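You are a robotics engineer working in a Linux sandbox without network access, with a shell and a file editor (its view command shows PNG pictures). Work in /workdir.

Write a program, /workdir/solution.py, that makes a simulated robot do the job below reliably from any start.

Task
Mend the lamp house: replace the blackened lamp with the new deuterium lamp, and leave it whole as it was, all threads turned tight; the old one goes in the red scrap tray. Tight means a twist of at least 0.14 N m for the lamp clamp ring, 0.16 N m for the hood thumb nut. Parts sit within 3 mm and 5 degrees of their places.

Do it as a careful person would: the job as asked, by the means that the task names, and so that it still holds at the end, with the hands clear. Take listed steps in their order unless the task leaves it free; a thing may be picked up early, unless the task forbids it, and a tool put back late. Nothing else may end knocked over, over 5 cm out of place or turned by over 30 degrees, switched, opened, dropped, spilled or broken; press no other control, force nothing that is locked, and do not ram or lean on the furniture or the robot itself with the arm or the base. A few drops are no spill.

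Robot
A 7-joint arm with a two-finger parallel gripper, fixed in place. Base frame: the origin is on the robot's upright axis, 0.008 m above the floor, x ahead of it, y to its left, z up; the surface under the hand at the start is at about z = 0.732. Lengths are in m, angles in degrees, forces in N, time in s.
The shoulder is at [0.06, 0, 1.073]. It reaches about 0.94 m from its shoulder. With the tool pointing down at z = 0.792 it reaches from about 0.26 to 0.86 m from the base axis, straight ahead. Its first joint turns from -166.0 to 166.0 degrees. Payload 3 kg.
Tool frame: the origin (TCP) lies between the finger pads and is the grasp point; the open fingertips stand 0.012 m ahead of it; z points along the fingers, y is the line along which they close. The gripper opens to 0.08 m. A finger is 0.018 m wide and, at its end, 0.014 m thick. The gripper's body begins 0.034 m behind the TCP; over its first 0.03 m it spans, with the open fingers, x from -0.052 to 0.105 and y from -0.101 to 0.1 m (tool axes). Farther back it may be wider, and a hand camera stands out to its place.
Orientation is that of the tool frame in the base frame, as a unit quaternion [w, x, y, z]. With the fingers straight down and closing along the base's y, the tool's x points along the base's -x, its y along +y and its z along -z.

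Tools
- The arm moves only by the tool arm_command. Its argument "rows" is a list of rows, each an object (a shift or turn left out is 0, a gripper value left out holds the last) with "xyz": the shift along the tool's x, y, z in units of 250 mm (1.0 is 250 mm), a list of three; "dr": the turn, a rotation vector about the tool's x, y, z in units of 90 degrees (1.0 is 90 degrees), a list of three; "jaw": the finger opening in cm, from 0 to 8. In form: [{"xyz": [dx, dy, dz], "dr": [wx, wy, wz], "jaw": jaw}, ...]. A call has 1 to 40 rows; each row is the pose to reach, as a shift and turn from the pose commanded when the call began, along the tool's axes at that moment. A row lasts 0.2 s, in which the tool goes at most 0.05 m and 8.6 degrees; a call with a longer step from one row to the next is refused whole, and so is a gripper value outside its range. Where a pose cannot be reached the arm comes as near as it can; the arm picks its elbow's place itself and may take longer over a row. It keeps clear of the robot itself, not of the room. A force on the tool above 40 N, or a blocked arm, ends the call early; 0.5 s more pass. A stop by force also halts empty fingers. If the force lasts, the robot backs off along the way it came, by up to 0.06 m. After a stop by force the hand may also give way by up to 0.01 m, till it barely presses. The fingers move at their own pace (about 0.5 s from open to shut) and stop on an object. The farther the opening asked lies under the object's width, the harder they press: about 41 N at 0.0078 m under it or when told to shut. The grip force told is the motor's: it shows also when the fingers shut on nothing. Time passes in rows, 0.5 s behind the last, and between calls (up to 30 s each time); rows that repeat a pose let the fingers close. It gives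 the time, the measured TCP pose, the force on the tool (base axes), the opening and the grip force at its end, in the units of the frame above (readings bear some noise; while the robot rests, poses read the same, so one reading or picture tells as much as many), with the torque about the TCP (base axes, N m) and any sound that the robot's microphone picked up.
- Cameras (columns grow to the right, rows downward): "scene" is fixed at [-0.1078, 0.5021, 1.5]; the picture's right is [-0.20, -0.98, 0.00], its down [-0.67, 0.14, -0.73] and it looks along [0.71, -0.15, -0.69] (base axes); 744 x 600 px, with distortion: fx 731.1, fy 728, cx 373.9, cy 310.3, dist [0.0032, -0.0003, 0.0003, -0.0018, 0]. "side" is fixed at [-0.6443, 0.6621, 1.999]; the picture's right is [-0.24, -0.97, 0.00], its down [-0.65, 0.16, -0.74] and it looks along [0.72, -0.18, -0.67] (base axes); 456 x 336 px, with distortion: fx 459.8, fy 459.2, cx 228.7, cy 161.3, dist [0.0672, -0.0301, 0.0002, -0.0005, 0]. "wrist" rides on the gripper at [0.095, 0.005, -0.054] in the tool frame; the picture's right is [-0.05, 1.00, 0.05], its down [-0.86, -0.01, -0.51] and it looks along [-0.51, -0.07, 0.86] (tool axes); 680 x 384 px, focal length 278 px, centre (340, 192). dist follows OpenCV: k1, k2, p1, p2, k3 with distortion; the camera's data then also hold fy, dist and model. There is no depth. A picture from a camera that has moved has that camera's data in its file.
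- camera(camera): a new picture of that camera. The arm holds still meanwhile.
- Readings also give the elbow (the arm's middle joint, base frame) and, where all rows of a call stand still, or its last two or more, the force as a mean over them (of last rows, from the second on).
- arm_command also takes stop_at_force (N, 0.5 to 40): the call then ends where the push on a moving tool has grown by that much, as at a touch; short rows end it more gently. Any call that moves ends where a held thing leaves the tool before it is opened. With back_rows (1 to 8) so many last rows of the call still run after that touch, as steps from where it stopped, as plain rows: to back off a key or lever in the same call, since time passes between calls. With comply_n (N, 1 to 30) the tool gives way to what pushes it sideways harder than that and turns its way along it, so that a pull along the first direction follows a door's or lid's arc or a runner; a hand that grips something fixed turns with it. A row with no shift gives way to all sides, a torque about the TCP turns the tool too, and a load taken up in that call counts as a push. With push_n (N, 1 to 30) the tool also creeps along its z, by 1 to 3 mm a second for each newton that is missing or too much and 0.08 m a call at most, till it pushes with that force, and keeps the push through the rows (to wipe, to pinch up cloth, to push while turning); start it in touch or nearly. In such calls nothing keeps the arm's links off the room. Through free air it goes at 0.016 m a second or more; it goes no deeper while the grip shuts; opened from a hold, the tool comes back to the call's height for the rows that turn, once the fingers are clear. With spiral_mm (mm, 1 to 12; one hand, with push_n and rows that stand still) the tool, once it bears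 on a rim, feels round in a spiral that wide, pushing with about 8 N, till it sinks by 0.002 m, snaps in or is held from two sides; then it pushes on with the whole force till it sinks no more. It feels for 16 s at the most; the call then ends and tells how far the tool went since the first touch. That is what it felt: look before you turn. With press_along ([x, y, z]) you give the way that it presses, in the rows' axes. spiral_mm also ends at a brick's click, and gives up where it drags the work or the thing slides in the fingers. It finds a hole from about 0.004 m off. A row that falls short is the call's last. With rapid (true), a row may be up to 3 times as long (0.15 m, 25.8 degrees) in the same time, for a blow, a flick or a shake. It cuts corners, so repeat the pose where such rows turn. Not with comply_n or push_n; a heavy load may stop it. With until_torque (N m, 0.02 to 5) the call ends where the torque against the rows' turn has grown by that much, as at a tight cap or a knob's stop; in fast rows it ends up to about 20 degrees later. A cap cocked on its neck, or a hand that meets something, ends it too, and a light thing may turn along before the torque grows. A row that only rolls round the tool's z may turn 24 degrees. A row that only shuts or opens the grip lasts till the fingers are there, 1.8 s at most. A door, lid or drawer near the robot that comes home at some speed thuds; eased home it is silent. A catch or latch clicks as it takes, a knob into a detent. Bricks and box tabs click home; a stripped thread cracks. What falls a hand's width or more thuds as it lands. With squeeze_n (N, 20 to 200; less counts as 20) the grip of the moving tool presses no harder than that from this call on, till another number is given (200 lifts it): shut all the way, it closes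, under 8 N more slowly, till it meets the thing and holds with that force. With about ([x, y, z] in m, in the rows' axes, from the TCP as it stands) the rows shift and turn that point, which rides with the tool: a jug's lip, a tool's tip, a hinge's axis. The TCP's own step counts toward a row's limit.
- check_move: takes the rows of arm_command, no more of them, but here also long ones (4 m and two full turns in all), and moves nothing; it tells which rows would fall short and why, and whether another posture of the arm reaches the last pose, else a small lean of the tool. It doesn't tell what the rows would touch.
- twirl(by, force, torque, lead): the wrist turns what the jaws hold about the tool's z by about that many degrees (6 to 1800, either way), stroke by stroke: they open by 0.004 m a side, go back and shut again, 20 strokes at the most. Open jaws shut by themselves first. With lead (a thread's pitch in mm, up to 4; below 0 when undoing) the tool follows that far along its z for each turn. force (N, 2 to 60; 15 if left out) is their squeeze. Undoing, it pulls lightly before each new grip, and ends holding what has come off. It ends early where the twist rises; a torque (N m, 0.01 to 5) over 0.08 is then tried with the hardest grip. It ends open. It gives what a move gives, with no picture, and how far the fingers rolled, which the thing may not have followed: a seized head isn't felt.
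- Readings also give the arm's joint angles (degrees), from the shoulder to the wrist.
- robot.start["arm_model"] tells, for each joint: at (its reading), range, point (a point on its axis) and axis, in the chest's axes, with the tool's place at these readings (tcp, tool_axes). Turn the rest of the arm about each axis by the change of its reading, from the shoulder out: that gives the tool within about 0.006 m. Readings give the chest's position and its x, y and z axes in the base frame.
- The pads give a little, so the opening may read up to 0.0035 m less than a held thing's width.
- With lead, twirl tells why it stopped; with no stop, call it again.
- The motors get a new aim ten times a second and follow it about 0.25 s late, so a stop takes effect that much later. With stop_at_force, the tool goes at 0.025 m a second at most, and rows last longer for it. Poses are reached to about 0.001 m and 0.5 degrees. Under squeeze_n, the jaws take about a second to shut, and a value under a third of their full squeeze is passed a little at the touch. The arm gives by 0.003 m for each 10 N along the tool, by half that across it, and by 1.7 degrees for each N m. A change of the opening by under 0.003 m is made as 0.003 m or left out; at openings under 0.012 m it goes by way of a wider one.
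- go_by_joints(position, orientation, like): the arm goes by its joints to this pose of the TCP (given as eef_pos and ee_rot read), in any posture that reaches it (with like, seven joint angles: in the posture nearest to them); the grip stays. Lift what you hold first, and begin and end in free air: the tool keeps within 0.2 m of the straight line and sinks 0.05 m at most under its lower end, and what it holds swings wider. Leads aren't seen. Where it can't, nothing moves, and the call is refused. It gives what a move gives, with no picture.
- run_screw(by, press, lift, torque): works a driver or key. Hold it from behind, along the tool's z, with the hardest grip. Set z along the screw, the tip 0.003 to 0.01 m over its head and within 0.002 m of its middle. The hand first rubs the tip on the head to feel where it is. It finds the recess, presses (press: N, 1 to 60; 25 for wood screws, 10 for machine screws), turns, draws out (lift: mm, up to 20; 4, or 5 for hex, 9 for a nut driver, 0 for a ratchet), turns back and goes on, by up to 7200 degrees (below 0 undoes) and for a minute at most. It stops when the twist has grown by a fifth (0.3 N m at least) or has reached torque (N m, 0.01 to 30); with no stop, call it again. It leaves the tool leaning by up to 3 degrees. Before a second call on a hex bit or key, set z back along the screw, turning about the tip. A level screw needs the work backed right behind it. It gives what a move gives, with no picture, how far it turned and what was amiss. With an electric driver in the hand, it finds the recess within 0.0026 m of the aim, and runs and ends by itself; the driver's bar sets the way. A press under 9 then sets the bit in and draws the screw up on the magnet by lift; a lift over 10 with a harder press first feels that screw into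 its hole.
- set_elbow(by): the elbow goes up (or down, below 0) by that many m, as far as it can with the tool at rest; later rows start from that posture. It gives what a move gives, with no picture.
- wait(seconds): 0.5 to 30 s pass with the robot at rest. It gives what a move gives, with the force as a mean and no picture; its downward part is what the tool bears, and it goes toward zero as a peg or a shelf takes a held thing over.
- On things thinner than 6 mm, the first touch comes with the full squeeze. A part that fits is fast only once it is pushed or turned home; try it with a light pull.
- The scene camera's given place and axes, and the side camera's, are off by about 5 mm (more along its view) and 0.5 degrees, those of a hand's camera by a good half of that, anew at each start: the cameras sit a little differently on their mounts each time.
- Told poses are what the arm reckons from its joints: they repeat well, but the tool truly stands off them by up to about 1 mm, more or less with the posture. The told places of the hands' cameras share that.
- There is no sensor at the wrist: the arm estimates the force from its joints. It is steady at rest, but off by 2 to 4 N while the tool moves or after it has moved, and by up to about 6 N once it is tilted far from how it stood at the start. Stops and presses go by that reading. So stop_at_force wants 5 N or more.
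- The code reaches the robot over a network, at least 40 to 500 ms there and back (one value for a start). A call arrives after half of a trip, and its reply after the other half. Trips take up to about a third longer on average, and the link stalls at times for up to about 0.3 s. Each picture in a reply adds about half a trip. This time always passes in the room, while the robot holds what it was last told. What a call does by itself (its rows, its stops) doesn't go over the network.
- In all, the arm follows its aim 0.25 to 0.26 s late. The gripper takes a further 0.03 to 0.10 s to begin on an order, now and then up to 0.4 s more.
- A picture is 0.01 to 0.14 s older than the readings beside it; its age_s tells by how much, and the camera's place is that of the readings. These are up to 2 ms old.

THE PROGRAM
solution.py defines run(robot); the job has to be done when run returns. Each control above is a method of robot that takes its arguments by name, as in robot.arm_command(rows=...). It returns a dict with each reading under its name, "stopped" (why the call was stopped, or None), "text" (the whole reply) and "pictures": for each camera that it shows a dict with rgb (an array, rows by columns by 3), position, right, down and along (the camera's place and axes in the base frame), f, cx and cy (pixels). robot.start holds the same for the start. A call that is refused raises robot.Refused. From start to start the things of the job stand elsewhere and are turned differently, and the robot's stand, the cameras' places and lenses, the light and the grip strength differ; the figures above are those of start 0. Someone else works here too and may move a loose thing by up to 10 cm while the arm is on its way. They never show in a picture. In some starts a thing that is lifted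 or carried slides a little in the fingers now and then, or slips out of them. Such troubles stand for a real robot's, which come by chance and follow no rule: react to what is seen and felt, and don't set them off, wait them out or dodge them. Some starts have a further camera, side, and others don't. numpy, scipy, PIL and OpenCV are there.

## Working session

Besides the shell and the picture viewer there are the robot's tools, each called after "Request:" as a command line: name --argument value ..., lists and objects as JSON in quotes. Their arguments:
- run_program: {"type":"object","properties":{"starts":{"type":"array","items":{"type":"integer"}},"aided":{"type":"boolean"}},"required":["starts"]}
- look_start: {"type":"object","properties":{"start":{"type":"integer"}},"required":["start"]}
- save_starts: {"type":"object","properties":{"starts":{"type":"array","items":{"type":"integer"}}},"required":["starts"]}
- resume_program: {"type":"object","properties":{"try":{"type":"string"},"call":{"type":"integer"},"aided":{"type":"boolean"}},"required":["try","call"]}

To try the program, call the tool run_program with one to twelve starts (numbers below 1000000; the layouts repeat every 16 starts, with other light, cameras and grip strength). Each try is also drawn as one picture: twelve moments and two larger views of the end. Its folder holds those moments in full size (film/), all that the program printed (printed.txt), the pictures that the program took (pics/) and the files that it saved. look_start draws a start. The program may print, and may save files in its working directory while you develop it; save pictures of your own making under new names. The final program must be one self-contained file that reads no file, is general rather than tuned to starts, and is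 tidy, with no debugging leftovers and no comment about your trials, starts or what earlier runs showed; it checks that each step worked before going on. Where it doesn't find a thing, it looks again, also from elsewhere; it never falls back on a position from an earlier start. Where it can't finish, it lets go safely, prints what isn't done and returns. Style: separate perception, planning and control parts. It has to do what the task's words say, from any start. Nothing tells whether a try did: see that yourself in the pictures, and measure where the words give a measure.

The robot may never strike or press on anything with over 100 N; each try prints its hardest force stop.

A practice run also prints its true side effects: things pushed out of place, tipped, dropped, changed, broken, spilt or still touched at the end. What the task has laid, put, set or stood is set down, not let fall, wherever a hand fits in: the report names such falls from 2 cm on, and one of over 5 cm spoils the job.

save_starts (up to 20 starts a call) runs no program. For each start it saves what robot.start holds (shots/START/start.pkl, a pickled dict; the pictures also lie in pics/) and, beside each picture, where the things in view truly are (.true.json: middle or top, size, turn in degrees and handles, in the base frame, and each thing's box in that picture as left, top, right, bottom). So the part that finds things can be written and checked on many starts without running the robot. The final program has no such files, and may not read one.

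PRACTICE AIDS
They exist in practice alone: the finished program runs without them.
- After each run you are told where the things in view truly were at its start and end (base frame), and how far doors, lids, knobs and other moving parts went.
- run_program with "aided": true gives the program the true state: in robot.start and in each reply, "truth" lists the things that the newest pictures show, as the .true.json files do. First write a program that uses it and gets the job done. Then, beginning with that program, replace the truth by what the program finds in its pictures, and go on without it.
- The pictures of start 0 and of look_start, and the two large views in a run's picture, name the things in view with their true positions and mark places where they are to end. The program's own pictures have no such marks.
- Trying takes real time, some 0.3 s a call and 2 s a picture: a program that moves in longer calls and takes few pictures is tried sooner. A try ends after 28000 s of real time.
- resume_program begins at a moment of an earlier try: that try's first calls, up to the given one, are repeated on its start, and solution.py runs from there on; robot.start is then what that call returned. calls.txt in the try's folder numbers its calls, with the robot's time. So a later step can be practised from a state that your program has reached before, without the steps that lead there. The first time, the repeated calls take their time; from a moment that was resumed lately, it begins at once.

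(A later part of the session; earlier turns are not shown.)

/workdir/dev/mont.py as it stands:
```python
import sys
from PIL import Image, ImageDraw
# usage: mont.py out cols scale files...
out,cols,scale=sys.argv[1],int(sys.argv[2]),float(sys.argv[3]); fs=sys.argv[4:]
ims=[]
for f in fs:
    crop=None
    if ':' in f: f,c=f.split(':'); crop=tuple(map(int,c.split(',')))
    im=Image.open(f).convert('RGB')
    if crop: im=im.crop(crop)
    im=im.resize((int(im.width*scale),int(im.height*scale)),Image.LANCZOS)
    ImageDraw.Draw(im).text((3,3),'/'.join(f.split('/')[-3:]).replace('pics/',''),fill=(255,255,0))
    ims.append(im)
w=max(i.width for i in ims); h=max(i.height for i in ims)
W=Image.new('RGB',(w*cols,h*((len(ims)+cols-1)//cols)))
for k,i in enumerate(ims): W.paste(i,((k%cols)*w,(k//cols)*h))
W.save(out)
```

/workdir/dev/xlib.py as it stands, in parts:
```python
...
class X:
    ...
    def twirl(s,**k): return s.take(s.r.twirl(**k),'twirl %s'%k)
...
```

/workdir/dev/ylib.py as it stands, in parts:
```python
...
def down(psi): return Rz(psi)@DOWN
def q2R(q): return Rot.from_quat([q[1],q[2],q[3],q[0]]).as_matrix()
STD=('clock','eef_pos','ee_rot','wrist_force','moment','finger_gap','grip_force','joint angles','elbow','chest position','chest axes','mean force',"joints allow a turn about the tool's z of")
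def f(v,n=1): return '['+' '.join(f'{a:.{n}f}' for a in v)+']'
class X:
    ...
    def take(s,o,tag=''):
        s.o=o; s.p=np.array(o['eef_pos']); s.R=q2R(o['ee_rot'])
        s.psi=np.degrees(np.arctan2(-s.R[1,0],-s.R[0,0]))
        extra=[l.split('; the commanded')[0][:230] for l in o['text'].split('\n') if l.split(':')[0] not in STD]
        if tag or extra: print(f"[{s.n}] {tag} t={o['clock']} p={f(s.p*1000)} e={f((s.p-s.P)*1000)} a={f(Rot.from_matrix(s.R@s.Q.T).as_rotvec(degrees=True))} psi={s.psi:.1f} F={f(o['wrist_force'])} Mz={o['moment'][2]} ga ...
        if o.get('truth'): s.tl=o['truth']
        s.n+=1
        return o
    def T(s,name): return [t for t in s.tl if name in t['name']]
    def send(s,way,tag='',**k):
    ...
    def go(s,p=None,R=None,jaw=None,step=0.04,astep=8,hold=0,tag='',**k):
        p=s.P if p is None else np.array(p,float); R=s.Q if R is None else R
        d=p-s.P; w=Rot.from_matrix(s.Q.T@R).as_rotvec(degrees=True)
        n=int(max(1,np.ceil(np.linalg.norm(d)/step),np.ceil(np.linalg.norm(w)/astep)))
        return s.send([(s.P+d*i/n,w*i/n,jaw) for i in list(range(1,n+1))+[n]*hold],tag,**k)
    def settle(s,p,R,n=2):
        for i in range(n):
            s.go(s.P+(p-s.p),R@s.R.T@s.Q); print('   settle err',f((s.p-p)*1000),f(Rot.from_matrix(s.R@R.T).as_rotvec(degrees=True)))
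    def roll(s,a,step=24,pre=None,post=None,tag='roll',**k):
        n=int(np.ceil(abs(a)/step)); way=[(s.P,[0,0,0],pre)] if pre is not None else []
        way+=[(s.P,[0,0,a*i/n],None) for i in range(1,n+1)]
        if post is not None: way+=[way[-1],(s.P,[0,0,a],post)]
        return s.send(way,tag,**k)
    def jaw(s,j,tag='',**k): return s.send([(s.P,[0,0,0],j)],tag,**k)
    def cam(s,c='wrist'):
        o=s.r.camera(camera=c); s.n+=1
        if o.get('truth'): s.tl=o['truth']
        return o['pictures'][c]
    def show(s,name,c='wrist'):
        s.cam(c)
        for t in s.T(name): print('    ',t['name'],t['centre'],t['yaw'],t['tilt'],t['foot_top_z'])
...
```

View /tmp/a.png

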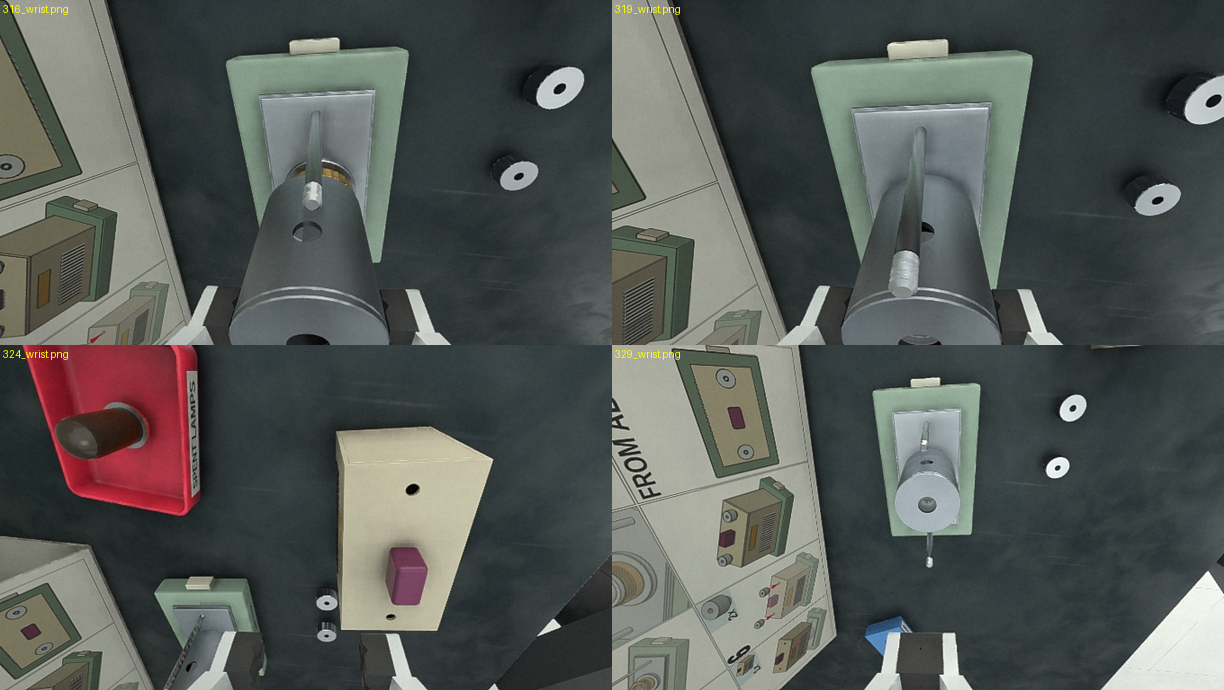

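```bash
cd /workdir
cat > dev/e11.py <<'EOF'
def run(robot):
    x=X(robot)
    h=x.T('lamp hood')[0]; c=np.array(h['centre']); c[2]=0; yaw=h['yaw']; nuts=[np.array(n['centre']) for n in x.T('nut')]
    L=x.T('new')[0]; l=np.array(L['centre']); zt=L['foot_top_z'][0]; l[2]=0
    k=dict(rapid=True,step=0.05,astep=20,hold=1)
    x.go(c+Z*(zt+0.27),down(yaw+90),**k); x.cam()
    for a in (0,90,180,270): x.go(c+Z*(zt+0.19),down(yaw+a),**k); x.cam()
    print([t for t in x.tl if t['name']=='leaflet'])
    x.go(l+Z*(zt+0.19),down(yaw+180),**k)
    for a in (200,110,20):
        x.go(l+Z*(zt+0.11),down(yaw+a),**k); x.cam(); x.go(l+Z*(zt+0.06),**k); x.cam(); x.go(l+Z*(zt+0.11),**k)
    x.go(l+Z*(zt+0.19),**k)
    n=nuts[0]; x.go(n+Z*0.06,down(yaw+180),jaw=0.04,**k); x.go(n+Z*0.012); x.go(n-Z*0.005,step=0.002,stop_at_force=5,tag='touch'); x.go(x.P+Z*0.003)
    for i in range(6):
        o=x.roll(216,step=8,pre=0,until_torque=0.3,tag='r')
        if o['stopped']: break
        x.roll(-216,pre=0.034,tag='')
    x.show('nut')
    for i in range(16):
        o=x.send([(x.P,[0,0,3],None)]); print('   step',round(x.psi,1),o['moment'][2],o['finger_gap'],o['grip_force'],end=';')
        if i%8==7: x.show('nut')
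    x.jaw(0.034); x.show('nut')
    x.take(robot.twirl(by=90,torque=0.3,lead=1.0),'twirl'); x.show('nut'); x.P=x.p; x.Q=x.R
    x.go(x.P+Z*0.15)
EOF
cat dev/ylib.py dev/e11.py > solution.py
```

```text
(no output)
```

Request:
run_program --starts '[0,6]' --aided true

```text
start 0: the program ran to its end; ended at 135 s after 62 calls; force stops 0; side effects: none; picture: runs/013_start0/film.png
truly, at the start (base frame, m): new deuterium lamp middle [0.363, 0.523, 0.763], turned -155.0 degrees; lamp hood middle [0.561, 0.398, 0.81], turned -44.0 degrees; hood thumb nut middle [0.523, 0.434, 0.851], turned 19.0 degrees; hood thumb nut middle [0.599, 0.362, 0.85], turned 131.0 degrees; red scrap tray top [0.753, 0.228, 0.736], turned -58.0 degrees
truly, at the end (base frame, m): new deuterium lamp middle [0.363, 0.523, 0.763], turned -155.0 degrees; lamp hood middle [0.561, 0.398, 0.81], turned -44.0 degrees; hood thumb nut middle [0.523, 0.434, 0.849], turned -64.0 degrees; hood thumb nut middle [0.599, 0.362, 0.85], turned 131.0 degrees; red scrap tray top [0.753, 0.228, 0.736], turned -58.0 degrees; lamp house base middle [0.564, 0.396, 0.789], turned -44.0 degrees; leaflet middle [0.679, 0.636, 0.875], turned -52.0 degrees; lamp holder middle [0.388, 0.668, 0.743], turned -20.0 degrees; red scrap tray middle [0.753, 0.228, 0.747], turned -58.0 degrees
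[0] start t=0.0 p=[450.4 60.9 1044.8] e=[0.0 0.0 0.0] a=[0.0 0.0 0.0] psi=-0.0 F=[0.0 -0.1 0.0] Mz=0.0 gap=0.0799 g=0.0
[{'name': 'leaflet', 'centre': [0.679, 0.636, 0.875], 'size': [0.454, 0.208, 0.287], 'yaw': -52.0, 'tilt': 0, 'foot_top_z': [0.732, 1.019]}]
[30] touch t=45.4 p=[523.6 434.1 853.0] e=[0.6 0.1 0.0] a=[0.0 0.1 0.1] psi=136.1 F=[-0.5 -0.7 -0.3] Mz=0.12 gap=0.0401 g=0.0 stopped in row 8: the force on the tool changed by as much as was asked
[32] r t=55.8 p=[523.2 433.9 855.2] e=[0.2 -0.1 -0.8] a=[0.2 0.0 0.2] psi=-79.8 F=[-1.2 -0.1 -1.2] Mz=-0.04 gap=0.0226 g=41.4
[34] r t=67.0 p=[523.2 434.1 855.1] e=[0.2 0.1 -0.9] a=[0.0 0.0 -0.2] psi=-80.2 F=[-0.4 0.1 -0.4] Mz=0.08 gap=0.0226 g=41.1
[36] r t=77.7 p=[523.2 434.2 854.7] e=[0.2 0.2 -1.3] a=[-0.1 0.1 0.1] psi=-79.9 F=[0.9 0.8 -2.9] Mz=0.07 gap=0.0226 g=40.9
[38] r t=87.5 p=[523.2 434.2 855.6] e=[0.2 0.2 -0.4] a=[0.0 0.1 -0.0] psi=-18.5 F=[-0.6 0.1 -0.9] Mz=-0.17 gap=0.0226 g=40.8 stopped in row 21: the torque grew by the amount asked
     hood thumb nut [0.523, 0.434, 0.849] -54.0 0 [0.841, 0.857]
     hood thumb nut [0.599, 0.362, 0.85] 131.0 0 [0.842, 0.859]
   step -20.6 0.41 0.0226 41.4;   step -23.7 0.48 0.0226 41.0;   step -26.3 0.55 0.0228 41.4;   step -29.3 0.58 0.0228 40.7;   step -32.7 0.44 0.023 40.5;   step -35.5 0.25 0.023 41.4;   step -38.7 0.28 0.0233 41.2;   step -41.6 0.24 0.0235 40.7;     hood thumb nut [0.523, 0.434, 0.849] -63.0 0 [0.841, 0.857]
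     hood thumb nut [0.599, 0.362, 0.85] 131.0 0 [0.842, 0.859]
   step -45.0 0.32 0.0235 40.7;   step -48.2 0.16 0.0235 40.8;   step -51.1 0.1 0.0233 41.0;   step -54.3 -0.05 0.0233 40.4;   step -57.2 0.04 0.0228 40.9;   step -60.3 0.03 0.0228 40.9;   step -62.9 0.26 0.0228 40.6;   step -65.3 0.54 0.0228 41.0;     hood thumb nut [0.523, 0.434, 0.849] -63.0 0 [0.841, 0.857]
     hood thumb nut [0.599, 0.362, 0.85] 131.0 0 [0.842, 0.859]
     hood thumb nut [0.523, 0.434, 0.849] -64.0 0 [0.841, 0.857]
     hood thumb nut [0.599, 0.362, 0.85] 131.0 0 [0.842, 0.859]
[60] twirl t=132.5 p=[523.4 435.0 856.1] e=[0.4 1.0 0.1] a=[-0.2 -0.1 30.9] psi=-35.6 F=[-0.7 -0.6 -0.7] Mz=0.06 gap=0.0365 g=0.0 fingers rolled: 90.0 strokes: 2
     hood thumb nut [0.523, 0.434, 0.849] -64.0 0 [0.841, 0.857]
     hood thumb nut [0.599, 0.362, 0.85] 131.0 0 [0.842, 0.859]

start 6: the program ran to its end; ended at 81 s after 56 calls; force stops 0; side effects: none; picture: runs/013_start6/film.png
truly, at the start (base frame, m): new deuterium lamp middle [0.433, 0.47, 0.771], turned 1.0 degrees; lamp hood middle [0.604, 0.336, 0.816], turned -36.0 degrees; hood thumb nut middle [0.562, 0.367, 0.855], turned 76.0 degrees; hood thumb nut middle [0.646, 0.306, 0.856], turned -73.0 degrees; red scrap tray top [0.805, 0.166, 0.743], turned -63.0 degrees
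truly, at the end (base frame, m): new deuterium lamp middle [0.433, 0.47, 0.771], turned 1.0 degrees; lamp hood middle [0.604, 0.336, 0.816], turned -36.0 degrees; hood thumb nut middle [0.562, 0.367, 0.855], turned -58.0 degrees; hood thumb nut middle [0.646, 0.306, 0.856], turned -73.0 degrees; red scrap tray top [0.805, 0.166, 0.743], turned -63.0 degrees; lamp house base middle [0.607, 0.334, 0.796], turned -36.0 degrees; leaflet middle [0.765, 0.553, 0.868], turned -59.0 degrees; red scrap tray middle [0.805, 0.166, 0.754], turned -63.0 degrees; lamp holder middle [0.441, 0.668, 0.751], turned -20.0 degrees
[0] start t=0.0 p=[447.6 1.5 1115.7] e=[0.0 0.0 0.0] a=[0.0 0.0 0.0] psi=-0.1 F=[0.1 0.0 0.0] Mz=-0.01 gap=0.0801 g=0.1
[{'name': 'leaflet', 'centre': [0.765, 0.553, 0.868], 'size': [0.406, 0.186, 0.257], 'yaw': -59.0, 'tilt': 0, 'foot_top_z': [0.74, 0.996]}]
[30] touch t=38.2 p=[561.0 367.2 858.4] e=[-1.0 0.2 0.0] a=[0.2 -0.1 -0.0] psi=144.0 F=[-2.3 1.2 1.7] Mz=-0.21 gap=0.0399 g=0.0 stopped in row 7: the force on the tool changed by as much as was asked
[32] r t=43.9 p=[564.0 366.8 861.1] e=[2.0 -0.2 -0.3] a=[0.2 -0.3 -0.0] psi=21.9 F=[-2.4 0.2 -0.5] Mz=-0.39 gap=0.0222 g=43.0 stopped in row 17: the torque grew by the amount asked
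     hood thumb nut [0.562, 0.367, 0.855] -49.0 0 [0.846, 0.863]
     hood thumb nut [0.646, 0.306, 0.856] -73.0 0 [0.848, 0.865]
   step 20.1 0.21 0.0222 43.3;   step 17.0 0.16 0.0222 42.9;   step 14.3 0.32 0.0222 43.1;   step 11.3 0.38 0.0222 43.2;   step 8.0 0.23 0.0225 42.8;   step 4.9 0.23 0.0228 42.8;   step 1.9 0.02 0.0228 42.9;   step -1.5 -0.07 0.0231 42.8;     hood thumb nut [0.562, 0.367, 0.855] -58.0 0 [0.846, 0.863]
     hood thumb nut [0.646, 0.306, 0.856] -73.0 0 [0.848, 0.865]
   step -4.6 0.06 0.0231 43.2;   step -7.5 0.04 0.0231 43.1;   step -10.8 -0.08 0.0228 43.2;   step -13.6 -0.2 0.0228 43.1;   step -16.8 -0.05 0.0225 43.5;   step -19.7 -0.25 0.0222 42.9;   step -22.3 -0.06 0.0222 43.4;   step -24.9 0.06 0.0222 42.7;     hood thumb nut [0.562, 0.367, 0.855] -58.0 0 [0.846, 0.863]
     hood thumb nut [0.646, 0.306, 0.856] -73.0 0 [0.848, 0.865]
     hood thumb nut [0.562, 0.367, 0.855] -58.0 0 [0.846, 0.863]
     hood thumb nut [0.646, 0.306, 0.856] -73.0 0 [0.848, 0.865]
[54] twirl t=78.5 p=[562.6 366.5 861.3] e=[0.6 -0.5 -0.1] a=[-0.1 -0.3 -29.4] psi=-55.5 F=[-1.7 0.8 0.3] Mz=-0.17 gap=0.0357 g=0.0 fingers rolled: 90.0 strokes: 2
     hood thumb nut [0.562, 0.367, 0.855] -58.0 0 [0.846, 0.863]
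     hood thumb nut [0.646, 0.306, 0.856] -73.0 0 [0.848, 0.865]
```

```bash
cd /workdir; ls -l --time-style=full-iso runs/013_start*/printed.txt runs/013_start*/solution.py | cut -c30-
a=($(ls runs/013_start0/pics/*wrist.png)); b=($(ls runs/013_start6/pics/*wrist.png)); c=":250,190,430,384"; d=":250,130,430,324"; python3 dev/mont.py /tmp/a.png 4 2.0 ${a[7]}$c ${a[9]}$c ${a[11]}$c ${a[6]}$d ${b[7]}$c ${b[9]}$c ${b[11]}$c ${b[6]}$d
```

```text
 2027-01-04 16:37:36.554686201 +0000 runs/013_start0/printed.txt
 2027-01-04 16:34:08.469455216 +0000 runs/013_start0/solution.py
 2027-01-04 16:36:09.202682025 +0000 runs/013_start6/printed.txt
 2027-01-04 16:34:10.647549892 +0000 runs/013_start6/solution.py
```

View /tmp/a.png

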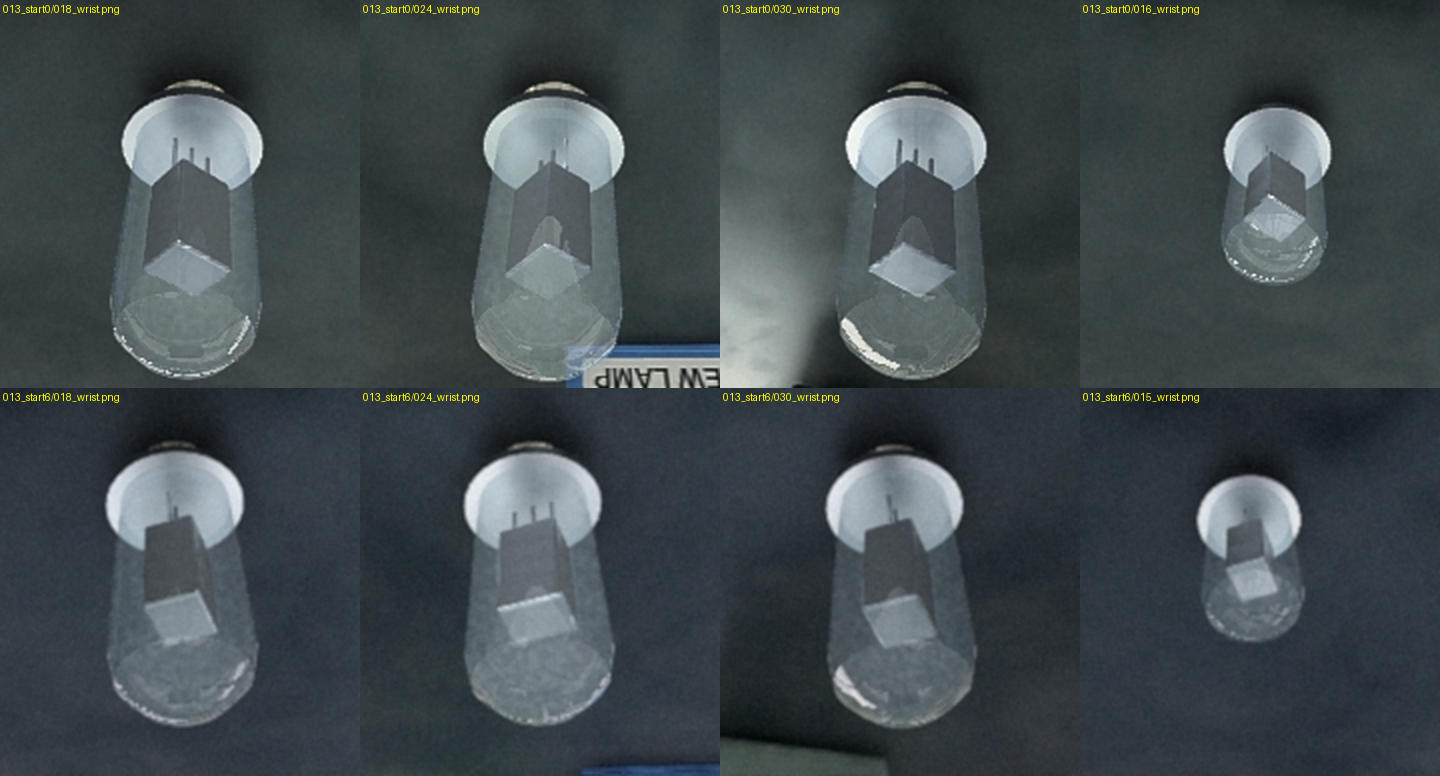

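```bash
cd /workdir && cat > dev/p0_head.py <<'EOF'
"""Replace the blackened lamp of the lamp house with the new one.

The house is taken apart (thumb nuts, hood, heat shield, clamp ring), the lamps
are changed, and it is put together again in the order of its leaflet.

  perception  fits edge models of the parts to the pictures
  planning    chooses grasps, parking places and paths that are clear
  control     turns poses into rows for the arm, and works the threads
  job         the steps, each of them checked before the next

Lengths are in m and angles in degrees.
"""
import copy
import itertools
from collections import namedtuple
from functools import cached_property

import cv2
import numpy as np
from scipy.spatial.transform import Rotation

# =============================================================================
# Geometry
# =============================================================================

UP = np.array([0.0, 0.0, 1.0])


def turn(axis, degrees):
    return Rotation.from_euler(axis, degrees, degrees=True).as_matrix()


def from_rotvec(degrees):
    return Rotation.from_rotvec(degrees, degrees=True).as_matrix()


def to_rotvec(matrix):
    return Rotation.from_matrix(matrix).as_rotvec(degrees=True)


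def wrap(angle, period=360.0):
    return (angle + period / 2) % period - period / 2


def heading(vector):
    return float(np.degrees(np.arctan2(vector[1], vector[0])))


def length(vector):
    return float(np.linalg.norm(vector))


def at_height(point, z):
    return np.array([point[0], point[1], z])


class Pose:
    """A rigid placement: the origin p and the axes, as the columns of R."""

    def __init__(self, p=(0.0, 0.0, 0.0), R=np.eye(3)):
        self.p = np.array(p, float)
        self.R = np.array(R, float)

    def __matmul__(self, other):
        return Pose(self.p + self.R @ other.p, self.R @ other.R)

    def inverse(self):
        return Pose(-self.R.T @ self.p, self.R.T)

    def apply(self, points):
        return np.asarray(points) @ self.R.T + self.p

    def local(self, points):
        return (np.asarray(points) - self.p) @ self.R

    def shifted(self, by):
        return Pose(self.p + by, self.R)

    @property
    def yaw(self):
        return heading(self.R[:, 0])

    @property
    def tilt(self):
        return float(np.degrees(np.arccos(np.clip(self.R[2, 2], -1, 1))))


def spread(low, high, spacing):
    """The middles of equal pieces of an interval, about `spacing` apart."""
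    n = max(1, int(round((high - low) / spacing)))
    return low + (np.arange(n) + 0.5) * (high - low) / n


def circle(centre, a, b, spacing):
    """Points and tangents of the circle that the radius vectors a and b span."""
    t = spread(0, 2 * np.pi, min(spacing / length(a), 0.4))[:, None]
    return centre + np.cos(t) * a + np.sin(t) * b, (np.cos(t) * b - np.sin(t) * a) / length(a)


def slab(start, way, low, high):
    """The stretch of the lines start + t * way that lies between two planes."""
    way = np.where(np.abs(way) < 1e-9, 1e-9, way)
    a, b = (low - start) / way, (high - start) / way
    return np.minimum(a, b), np.maximum(a, b)


class Box:
    """A block round the z axis. `weight` tells how far its edges are trusted."""

    def __init__(self, half_x, half_y, z0, z1, weight=1.0, x=0.0, y=0.0, opaque=True):
        self.centre = np.array([x, y, (z0 + z1) / 2])
        self.half = np.array([half_x, half_y, (z1 - z0) / 2])
        self.weight, self.opaque = weight, opaque

    def edges(self, eye, spacing):
        for axis in range(3):
            along = np.eye(3)[axis]
            t = spread(-self.half[axis], self.half[axis], spacing)[:, None]
            for signs in itertools.product((-1, 1), repeat=2):
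                yield self.centre + np.insert(signs, axis, 0) * self.half + t * along, along + 0 * t

    def blocks(self, points, eye, grow):
        near, far = slab(points - self.centre, eye - points, -self.half - grow, self.half + grow)
        return np.maximum(near.max(1), 0) < np.minimum(far.min(1), 1)

    def distance(self, points):
        d = np.abs(points - self.centre) - self.half
        return np.linalg.norm(np.maximum(d, 0), axis=1) + np.minimum(d.max(1), 0)

    def surface(self, spacing):
        ticks = [np.linspace(-h, h, int(2 * h / spacing) + 2) for h in self.half]
        faces = [np.stack(np.meshgrid(*[t[[0, -1]] if i == axis else t for i, t in enumerate(ticks)]), -1)
                 for axis in range(3)]
        return self.centre + np.vstack([face.reshape(-1, 3) for face in faces])


class Cylinder:
    """An upright cylinder. With `dome`, its top is rounded over that height."""

    def __init__(self, radius, z0, z1, weight=1.0, x=0.0, dome=0.0, opaque=True):
        self.radius, self.z0, self.z1, self.dome = radius, z0, z1, dome
        self.foot = np.array([x, 0.0, 0.0])
        self.weight, self.opaque = weight, opaque

    def edges(self, eye, spacing):
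        r, shoulder = self.radius, self.z1 - self.dome
        for z in (self.z0,) if self.dome else (self.z0, self.z1):
            yield circle(self.foot + z * UP, np.array([r, 0, 0]), np.array([0, r, 0]), spacing)
        sight = eye - self.foot
        opening = np.arccos(min(1.0, r / max(length(sight[:2]), 1e-6)))
        z = spread(self.z0, shoulder, spacing)[:, None]
        if opening > 0:
            for angle in np.arctan2(sight[1], sight[0]) + np.array([-opening, opening]):
                yield self.foot + r * np.array([np.cos(angle), np.sin(angle), 0]) + z * UP, UP + 0 * z
        if self.dome:
            squash = np.array([1.0, 1.0, self.dome / r])
            sight = (sight - shoulder * UP) / squash
            share = min(0.9, r * r / (sight @ sight))
            a, b = np.linalg.svd(sight[None])[2][1:] * r * np.sqrt(1 - share)
            points, tangents = circle(sight * share, a, b, spacing)
            upper = points[:, 2] > 0
            yield self.foot + shoulder * UP + points[upper] * squash, tangents[upper] * squash

    def blocks(self, points, eye, grow):
        start, way = points - self.foot, eye - points
        a = np.sum(way[:, :2] ** 2, 1) + 1e-12
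        b = np.sum(start[:, :2] * way[:, :2], 1)
        root = np.sqrt(np.maximum(b * b - a * (np.sum(start[:, :2] ** 2, 1) - (self.radius + grow) ** 2), 0))
        near, far = slab(start[:, 2], way[:, 2], self.z0 - grow, self.z1 - self.dome + grow)
        return np.maximum(np.maximum(near, (-b - root) / a), 0) < np.minimum(np.minimum(far, (root - b) / a), 1)

    def distance(self, points):
        d = np.stack([np.linalg.norm((points - self.foot)[:, :2], axis=1) - self.radius,
                      np.maximum(self.z0 - points[:, 2], points[:, 2] - self.z1)], 1)
        return np.linalg.norm(np.maximum(d, 0), axis=1) + np.minimum(d.max(1), 0)

    def surface(self, spacing):
        shoulder = self.z1 - self.dome
        rings = [(self.radius, z) for z in np.linspace(self.z0, shoulder, int((shoulder - self.z0) / spacing) + 2)]
        rings += [(r, shoulder + self.dome * np.sqrt(1 - (r / self.radius) ** 2))
                  for r in spread(0, self.radius, spacing)]
        return np.vstack([circle(self.foot + z * UP, np.array([r, 0, 0]), np.array([0, r, 0]), spacing)[0]
                          for r, z in rings])


class Hole:
    """The rim of a hole in a face that looks along `normal`."""

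    def __init__(self, radius, centre, normal=UP, weight=1.0):
        self.centre, self.normal, self.weight = np.array(centre, float), np.array(normal, float), weight
        self.span = np.linalg.svd(self.normal[None])[2][1:] * radius

    def edges(self, eye, spacing):
        sight = eye - self.centre
        if sight @ self.normal > 0.25 * length(sight):
            yield circle(self.centre, *self.span, spacing)


class Shape:
    """The solids and holes of a thing at its nominal size, z up from its foot."""

    def __init__(self, solids, holes=(), spacing=0.003, grain=0.005):
        self.solids, self.holes, self.spacing = list(solids), list(holes), spacing
        self.cloud = np.vstack([solid.surface(grain) for solid in solids])
        self.height = self.cloud[:, 2].max()
        self.radius = np.linalg.norm(self.cloud[:, :2], axis=1).max()

    def edges(self, eye):
        pieces = [(points, tangents, np.full(len(points), part.weight))
                  for part in self.solids + self.holes if part.weight
                  for points, tangents in part.edges(eye, self.spacing)]
        return [np.concatenate(column) for column in zip(*pieces)]

    def blocks(self, points, eye, grow):
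        hidden = np.zeros(len(points), bool)
        for solid in self.solids:
            if solid.opaque or grow > 0:
                hidden |= solid.blocks(points, eye, grow)
        return hidden

    def distance(self, points):
        return np.min([solid.distance(points) for solid in self.solids], axis=0)


class Thing:
    """A shape at a place in the room."""

    def __init__(self, name, shape, pose, scale=1.0):
        self.name, self.shape, self.pose, self.scale = name, shape, pose, scale

    def at(self, pose):
        other = copy.copy(self)
        other.pose = pose
        return other

    def nominal(self, points):
        return self.pose.local(points) / self.scale

    @property
    def height(self):
        return self.shape.height * self.scale

    @property
    def radius(self):
        return self.shape.radius * self.scale

    @property
    def middle(self):
        return self.pose.apply(UP * self.height / 2)

    @property
    def cloud(self):
        return self.pose.apply(self.shape.cloud * self.scale)

    def blocks(self, points, eye, grow):
        return self.shape.blocks(self.nominal(points), self.nominal(eye), grow)

    def distance(self, points):
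        return self.shape.distance(self.nominal(points)) * self.scale

    def outline(self, eye):
        """Points, tangents and weights of the edges that it does not hide itself."""
        eye = self.nominal(eye)
        points, tangents, weights = self.shape.edges(eye)
        seen = ~self.shape.blocks(points, eye, -0.0002)
        return self.pose.apply(points[seen] * self.scale), tangents[seen] @ self.pose.R.T, weights[seen]


EOF
cat > dev/p2_percept.py <<'EOF'
# =============================================================================
# Perception
# =============================================================================

Edges = namedtuple("Edges", "points pixels normals weights share")


class View:
    """A picture with its camera. `hand` is the gripper as it stood then."""

    BINS = 8

    def __init__(self, picture, hand=None):
        self.rgb = np.asarray(picture["rgb"], np.uint8)
        self.size = np.array(self.rgb.shape[1::-1])
        self.focal = np.array([picture["f"], picture.get("fy", picture["f"])], float)
        self.centre = np.array([picture["cx"], picture["cy"]], float) - 0.5
        self.dist = np.array(picture["dist"], float) if picture.get("dist") is not None else np.zeros(5)
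        axes = np.array([picture["right"], picture["down"], picture["along"]], float).T
        self.told = Pose(picture["position"], Rotation.from_matrix(axes).as_matrix())
        self.pose = self.told
        self.hand = hand
        self._responses = {}

    def mount(self, error):
        """Correct the camera's place by a shift and a turn in its own axes."""
        self.pose = self.told @ Pose(error[:3], from_rotvec(error[3:]))
        return self

    def project(self, points):
        local = self.pose.local(points)
        xy = np.clip(local[..., :2] / np.maximum(local[..., 2:], 1e-3), -3, 3)
        if self.dist.any():
            k1, k2, p1, p2, k3 = self.dist
            x, y = xy[..., 0], xy[..., 1]
            r2 = np.minimum(x * x + y * y, 1.0)
            radial = 1 + r2 * (k1 + r2 * (k2 + r2 * k3))
            xy = np.stack([x * radial + 2 * p1 * x * y + p2 * (r2 + 2 * x * x),
                           y * radial + 2 * p2 * x * y + p1 * (r2 + 2 * y * y)], -1)
        return xy * self.focal + self.centre

    def on_plane(self, pixels, z):
        """Where the rays through these pixels meet the level plane at height z."""
        xy = ((np.asarray(pixels, float) - self.centre) / self.focal).reshape(-1, 1, 2)
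        xy = cv2.undistortPoints(xy, np.eye(3), self.dist)[:, 0]
        rays = np.column_stack([xy, np.ones(len(xy))]) @ self.pose.R.T
        return self.pose.p + rays * (z - self.pose.p[2]) / np.minimum(rays[:, 2:], -1e-3)

    def shows(self, pixels, border=3):
        return np.all((pixels >= border) & (pixels <= self.size - 1 - border), axis=-1)

    def pixel_size(self, point):
        return max(self.pose.local(point)[2], 0.02) / self.focal[0]

    @staticmethod
    def sample(image, pixels):
        pixels = pixels.astype(np.float32)
        return cv2.remap(image, pixels[..., 0], pixels[..., 1], cv2.INTER_LINEAR, borderMode=cv2.BORDER_REPLICATE)

    @cached_property
    def smooth(self):
        return cv2.GaussianBlur(self.rgb.astype(np.float32), (0, 0), 0.7)

    @cached_property
    def hsv(self):
        return cv2.cvtColor(cv2.GaussianBlur(self.smooth, (0, 0), 0.8) / 255, cv2.COLOR_RGB2HSV)

    @cached_property
    def tensor(self):
        """Per pixel: the colour gradient's xx, xy and yy, and the slope of a faint edge there."""
        gx = cv2.Sobel(self.smooth, cv2.CV_32F, 1, 0, scale=1 / 8)
        gy = cv2.Sobel(self.smooth, cv2.CV_32F, 0, 1, scale=1 / 8)
        xx, xy, yy = (gx * gx).mean(2), (gx * gy).mean(2), (gy * gy).mean(2)
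        grain = np.sqrt(np.percentile(xx + yy, 35))
        return np.dstack([xx, xy, yy, 0.8 * grain + 0.012 * self.smooth.mean(2) + 0.2]).astype(np.float32)

    @staticmethod
    def slopes(tensor, nx, ny):
        """The slope across an edge with this normal, and how edge-like it is (0 to 1)."""
        xx, xy, yy, faint = np.moveaxis(tensor, -1, 0)
        across = np.maximum(xx * nx * nx + 2 * xy * nx * ny + yy * ny * ny, 0)
        excess = np.maximum(np.sqrt(across) - 1.5 * np.sqrt(np.maximum(xx + yy - across, 0)), 0) / faint
        return np.sqrt(across), excess ** 2 / (1 + excess ** 2)

    def profiles(self, edges, offsets):
        pixels = edges.pixels[:, None] + offsets[None, :, None] * edges.normals[:, None]
        return self.slopes(self.sample(self.tensor, pixels), edges.normals[:, :1], edges.normals[:, 1:])

    def responses(self, reach):
        """For each direction: how edge-like the picture is within `reach` pixels."""
        if reach not in self._responses:
            kernel = np.ones((2 * reach + 1, 2 * reach + 1), np.uint8)
            calm = cv2.GaussianBlur(self.tensor, (0, 0), 0.8)
            self._responses[reach] = np.array([
                cv2.blur(cv2.dilate(self.slopes(calm, np.cos(a), np.sin(a))[1].astype(np.float32), kernel), (3, 3))
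                for a in np.arange(self.BINS) * np.pi / self.BINS])
        return self._responses[reach]

    def edges(self, thing, others=None):
        """The thing's edges in this picture. With `others`, only those that are in plain view."""
        points, tangents, weights = thing.outline(self.pose.p)
        pixels = self.project(points)
        along = self.project(points + 1e-4 * tangents) - pixels
        stretch = np.linalg.norm(along, axis=1) + 1e-9
        normals = along[:, ::-1] * [-1, 1] / stretch[:, None]
        weights = weights * np.minimum(stretch * self.pixel_size(thing.middle) / 1e-4, 1)
        seen = np.ones(len(points), bool)
        if others is not None:
            seen = self.shows(pixels)
            for other in others:
                if other.name != thing.name:
                    seen &= ~other.blocks(points, self.pose.p, 0.0008)
            if self.hand is not None:
                seen &= ~self.hand.blocks(points, self.pose.p, 0.001)
        return Edges(points[seen], pixels[seen], normals[seen], weights[seen],
                     weights[seen].sum() / (weights.sum() + 1e-9))

    def cover(self, things, grow=3):
        """A mask of the pixels that these things take up."""
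        mask = np.zeros(self.rgb.shape[:2], np.uint8)
        for thing in things:
            for solid in thing.shape.solids:
                points = thing.pose.apply(solid.surface(0.02) * thing.scale)
                points = points[self.pose.local(points)[:, 2] > 0.01]
                if len(points):
                    cv2.fillConvexPoly(mask, cv2.convexHull(np.round(self.project(points)).astype(np.int32)), 1)
        return cv2.dilate(mask, np.ones((2 * grow + 1, 2 * grow + 1), np.uint8)) > 0


def match(view, thing, others):
    """How well the picture bears out the thing's edges (0 to 1), and the share of them in view."""
    edges = view.edges(thing, others)
    if len(edges.points) < 8:
        return 0.0, 0.0
    found = view.profiles(edges, np.linspace(-1, 1, 5))[1].max(1)
    return float(np.average(found, weights=edges.weights + 1e-9)), edges.share


def nearest_edges(view, edges, reach):
    """Along each normal: the offset in pixels of the likeliest edge, and its strength."""
    step = 0.5
    offsets = np.arange(-reach, reach + step / 2, step)
    slope, strength = view.profiles(edges, offsets)
    slope = cv2.GaussianBlur(slope, (5, 1), 0.9)
    peak = np.zeros(slope.shape, bool)
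    peak[:, 1:-1] = (slope[:, 1:-1] >= slope[:, :-2]) & (slope[:, 1:-1] > slope[:, 2:])
    merit = peak * strength * np.sqrt(slope) * np.exp(-0.5 * (offsets / (0.6 * reach)) ** 2)
    best = np.clip(merit.argmax(1), 1, len(offsets) - 2)
    rows = np.arange(len(best))
    before, top, after = slope[rows, best - 1], slope[rows, best], slope[rows, best + 1]
    between = np.clip(0.5 * (after - before) / np.maximum(2 * top - before - after, 1e-6), -1, 1)
    return offsets[best] + step * between, (peak * strength)[rows, best]


def fit(views, things, freedoms, others=(), reaches=(5, 4, 3, 2, 2), axes=np.eye(3), scale=0.0, mount=None):
    """Move the things until their edges lie on those in the pictures.

    A freedom gives how far a thing may shift along and turn about `axes` (six
    standard deviations; 0 holds it). `scale` does that for their common size.
    With `mount`, the hand camera's mounting error is fitted too, and returned.
    """
    sigma = np.concatenate([*freedoms, [scale], MOUNT_ERROR if mount is not None else np.zeros(6)])
    total = np.zeros(len(sigma))
    if mount is not None:
        total[-6:] = mount / MOUNT_ERROR
    degree = np.pi / 180
    for reach in reaches:
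        rows, offsets, weights = [], [], []
        for view, (k, thing) in itertools.product(views, enumerate(things)):
            edges = view.edges(thing, [*things, *others])
            if len(edges.points) < 6:
                continue
            offset, strength = nearest_edges(view, edges, reach)
            pull = np.stack([np.sum((view.project(edges.points + 1e-5 * e) - edges.pixels) * edges.normals, 1)
                             for e in np.eye(3)], 1) / 1e-5
            row = np.zeros((len(offset), len(sigma)))
            row[:, 6 * k:6 * k + 3] = pull @ axes
            row[:, 6 * k + 3:6 * k + 6] = np.cross(edges.points - thing.middle, pull) @ axes * degree
            row[:, -7] = np.sum((edges.points - thing.pose.p) * pull, 1)
            row[:, -6:-3] = -pull @ view.pose.R
            row[:, -3:] = -np.cross(edges.points - view.pose.p, pull) @ view.pose.R * degree
            rows.append(row * sigma)
            offsets.append(offset)
            weights.append(strength * edges.weights)
        if not rows:
            break
        rows, offsets, weights = np.vstack(rows), np.concatenate(offsets), np.concatenate(weights)
        change = np.zeros(len(sigma))
        for tolerance in reach * np.array([1.0, 0.5, 0.3, 0.25]):
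            trust = weights / (1 + ((offsets - rows @ change) / tolerance) ** 2)
            change = np.linalg.solve(rows.T @ (rows * trust[:, None]) + np.eye(len(sigma)),
                                     rows.T @ (trust * offsets) - total)
        total += change
        change *= sigma
        for k, thing in enumerate(things):
            shift, spin = axes @ change[6 * k:6 * k + 3], from_rotvec(axes @ change[6 * k + 3:6 * k + 6])
            thing.pose = Pose(thing.middle + shift + spin @ (thing.pose.p - thing.middle), spin @ thing.pose.R)
            thing.scale *= 1 + change[-7]
        if mount is not None:
            mount = total[-6:] * MOUNT_ERROR
            for view in views:
                view.mount(mount)
    return mount


EOF
cat > dev/tools.py <<'EOF'
import json,glob,numpy as np,cv2,os,pickle
from PIL import Image
def loadpic(f):
    d=json.load(open(f[:-4]+'.json')); d['rgb']=np.array(Image.open(f).convert('RGB')); return d
def draw(view,things,others=(),S=2,crop=None,col=(255,0,255)):
    im=cv2.resize(view.rgb[...,::-1],None,fx=S,fy=S,interpolation=cv2.INTER_CUBIC).copy()
    for t in things:
        e=view.edges(t,list(things)+list(others))
        for u in (e.pixels+.5)*S-.5: cv2.circle(im,(int(round(u[0])),int(round(u[1]))),1 if S>=2 else 0,col,-1)
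    if crop: im=im[int(crop[1]*S):int(crop[3]*S),int(crop[0]*S):int(crop[2]*S)]
    return im
def grid(ims,cols,out='/tmp/a.png'):
    h=max(i.shape[0] for i in ims); w=max(i.shape[1] for i in ims)
    W=np.zeros((h*((len(ims)+cols-1)//cols),w*cols,3),np.uint8)
    for k,i in enumerate(ims): W[(k//cols)*h:(k//cols)*h+i.shape[0],(k%cols)*w:(k%cols)*w+i.shape[1]]=i
    cv2.imwrite(out,W)
EOF
cat > dev/dims.py <<'EOF'
import sys; sys.path.insert(0,'/workdir/dev')
from tools import *
exec(open('/workdir/dev/p0_head.py').read()); exec(open('/workdir/dev/p2_percept.py').read())
D=dict(x=561.1,y=398,yaw=-43.5,zt=731.7,bx=84,by=50.5,bz=25.2,px=64,py=33,pz=31,sx=52.5,sr=2.8,sz=115.2,bor=24,boz=35,kr=17.5,kz=47,kb=10.5,
 hx=68,hy=37,hz=84,gx=15,gy=8.7,gz=105,hr=3.7,nr=12,nh=16.6,nb=3,n1=111,n2=110,shr=27.5,shh=70,sht=8,wr=6,wz=40,rr=23,rh=18.3,rb=14.5,rz=41.2,
 lr=9.8,lz=12,fr=17,fz=15,gr=13.5,lh=63,ld=10,lx=363.2,ly=522.8,oz=35.2,m0=0,m1=0,m2=0,m3=0,m4=0,m5=0)
SIG={k:2. for k in D}; SIG.update(zt=.2,m3=.3,m4=.3,m5=.3,m0=3,m1=3,m2=3,wz=5,bz=.4,gz=.5,nh=.3,shh=.4,rh=.3,rz=.4,lh=.4,oz=.3,pz=.4,sz=.4,hz=.4)
def build(d):
    g={k:v/1000 for k,v in d.items()}; globals().update({'_'+k:v for k,v in g.items()})
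    H=lambda x,z:Pose([_x,_y,_zt],turn('z',d['yaw']))@Pose([x,0,z])
    S=lambda *a,**k:Shape(*a,grain=.1,**k)
    base=S([Box(_bx,_by,0,_bz,.4),Box(_px,_py,_bz,_pz),Cylinder(_sr,_pz,_sz,x=_sx),Cylinder(_sr,_pz,_sz,x=-_sx),Cylinder(_bor,_pz,_boz),Cylinder(_kr,_boz,_kz)],[Hole(_kb,[0,0,_kz])])
    hood=S([Box(_hx,_hy,0,_hz),Box(_gx,_gy,_hz,_gz,.5)],[Hole(_hr,[s*_sx,0,_hz]) for s in(-1,1)])
    nut=S([Cylinder(_nr,0,_nh)],[Hole(_nb,[0,0,_nh])],spacing=.002)
    sh=S([Cylinder(_shr,0,_shh)],[Hole(_sht,[0,0,_shh])]+[Hole(_wr,turn('z',a)[:,0]*(_shr-.0003)+UP*_wz,turn('z',a)[:,0]) for a in(0,90,180,270)])
    ring=S([Cylinder(_rr,0,_rh)],[Hole(_rb,[0,0,_rh])])
    lamp=lambda o:S([Cylinder(_lr,0,_lz),Cylinder(_fr,_lz,_fz),Cylinder(_gr,_fz,_lh,dome=_ld,opaque=o)],spacing=.002)
    return {t.name:t for t in [Thing('base',base,H(0,0)),Thing('hood',hood,H(0,_bz)),Thing('n1',nut,H(-_sx,_n1)),Thing('n2',nut,H(_sx,_n2)),Thing('sh',sh,H(0,_pz)),Thing('ring',ring,H(0,_rz)),Thing('old',lamp(True),H(0,_oz)),Thing('new',lamp(False),Pose([_lx,_ly,_zt]))]}
R='/workdir/runs/'
a=sorted(glob.glob(R+'013_start0/pics/*wrist.png'))
data=[(f,'base hood n1 n2') for f in a[1:6]+[R+'003_start0/pics/005_wrist.png']]+[(f,'new') for f in a[6:12]]
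data+=[(R+'005_start0/pics/052_wrist.png','base hood')]+[(R+f'005_start0/pics/{n}_wrist.png','base sh') for n in('070','072')]+[(R+f'006_start0/pics/{n}_wrist.png','base ring old') for n in(113,115,117)]+[(R+'007_start0/pics/151_wrist.png','base old')]+[(R+f'007_start0/pics/{n}_wrist.png','base') for n in(157,167)]
views=[View(loadpic(f)) for f,_ in data]
mnt=lambda d:np.array([d['m0']/1e3,d['m1']/1e3,d['m2']/1e3,d['m3'],d['m4'],d['m5']])
K=list(D); D0=dict(D); sg=np.array([SIG[k] for k in K])
for it,reach in enumerate((8,8,6,6,5,4,3,3,2,2)):
    T=build(D); obs=[]
    for v,(f,names) in list(zip(views,data))[:6 if it<2 else 99]:
        v.mount(mnt(D)); ts=[T[n] for n in names.split()]
        for t in ts:
            e=v.edges(t,ts); 
            if len(e.points)<6: continue
            allp=t.pose.apply(t.shape.edges(t.nominal(v.pose.p))[0]); idx=np.argmin(np.linalg.norm(allp[None]-e.points[:,None],axis=2),1)
            o,s=nearest_edges(v,e,reach); obs.append((v,t.name,t.nominal(v.pose.p),idx,e,o,s*e.weights,len(allp)))
    J=[]
    for k in K:
        d=dict(D); d[k]+=1e-3; T2=build(d); col=[]
        for v,n,eye,idx,e,o,w,N in obs:
            v.mount(mnt(d)); P=T2[n].shape.edges(eye)[0]
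            col.append(np.sum((v.project(T2[n].pose.apply(P[idx]))-e.pixels)*e.normals,1)/1e-3 if len(P)==N else 0*o)
        J.append(np.concatenate(col))
    J=np.array(J).T*sg; o=np.concatenate([x[5] for x in obs]); w=np.concatenate([x[6] for x in obs]); tot=np.array([D[k]-D0[k] for k in K])/sg; c=0*tot
    for tol in (1,.5,.3,.25):
        tr=w/(1+((o-J@c)/(tol*reach))**2)*.3; c=np.linalg.solve(J.T@(J*tr[:,None])+np.eye(len(K)),J.T@(tr*o)-tot)
    for k,x in zip(K,c*sg): D[k]+=x
    print(reach,round(float(np.median(np.abs(o[w>.3]))),3),end='; ')
print({k:round(float(v),2) for k,v in D.items()})
T=build(D)
grid([draw(views[i].mount(mnt(D)),[T[n] for n in data[i][1].split()],crop=(180,60,500,340),S=1.6) for i in (2,7,14,17,18,20)],3)
EOF
time python3 dev/dims.py
```

```text
8 3.006; 8 1.752; 6 1.234; 6 0.775; 5 0.43; 4 0.39; 3 0.339; 3 0.321; 2 0.288; 2 0.281; {'x': 561.2, 'y': 397.89, 'yaw': -43.73, 'zt': 731.58, 'bx': 83.13, 'by': 50.01, 'bz': 24.53, 'px': 62.43, 'py': 31.45, 'pz': 30.88, 'sx': 52.3, 'sr': 2.83, 'sz': 114.98, 'bor': 23.77, 'boz': 35.92, 'kr': 17.64, 'kz': 46.54, 'kb': 12.37, 'hx': 67.9, 'hy': 36.8, 'hz': 84.78, 'gx': 14.75, 'gy': 8.25, 'gz': 104.97, 'hr': 3.86, 'nr': 12.45, 'nh': 16.19, 'nb': 6.81, 'n1': 101.85, 'n2': 101.04, 'shr': 27.44, 'shh': 70.32, 'sht': 7.48, 'wr': 5.57, 'wz': 43.3, 'rr': 22.39, 'rh': 18.49, 'rb': 14.4, 'rz': 41.63, 'lr': 9.09, 'lz': 14.96, 'fr': 16.88, 'fz': 14.98, 'gr': 13.48, 'lh': 63.43, 'ld': 8.94, 'lx': 363.5, 'ly': 523.11, 'oz': 35.49, 'm0': 1.25, 'm1': -4.68, 'm2': 0.83, 'm3': 0.2, 'm4': -0.04, 'm5': 0.14}
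real	0m14.671s
user	0m15.291s
sys	0m0.507s
```

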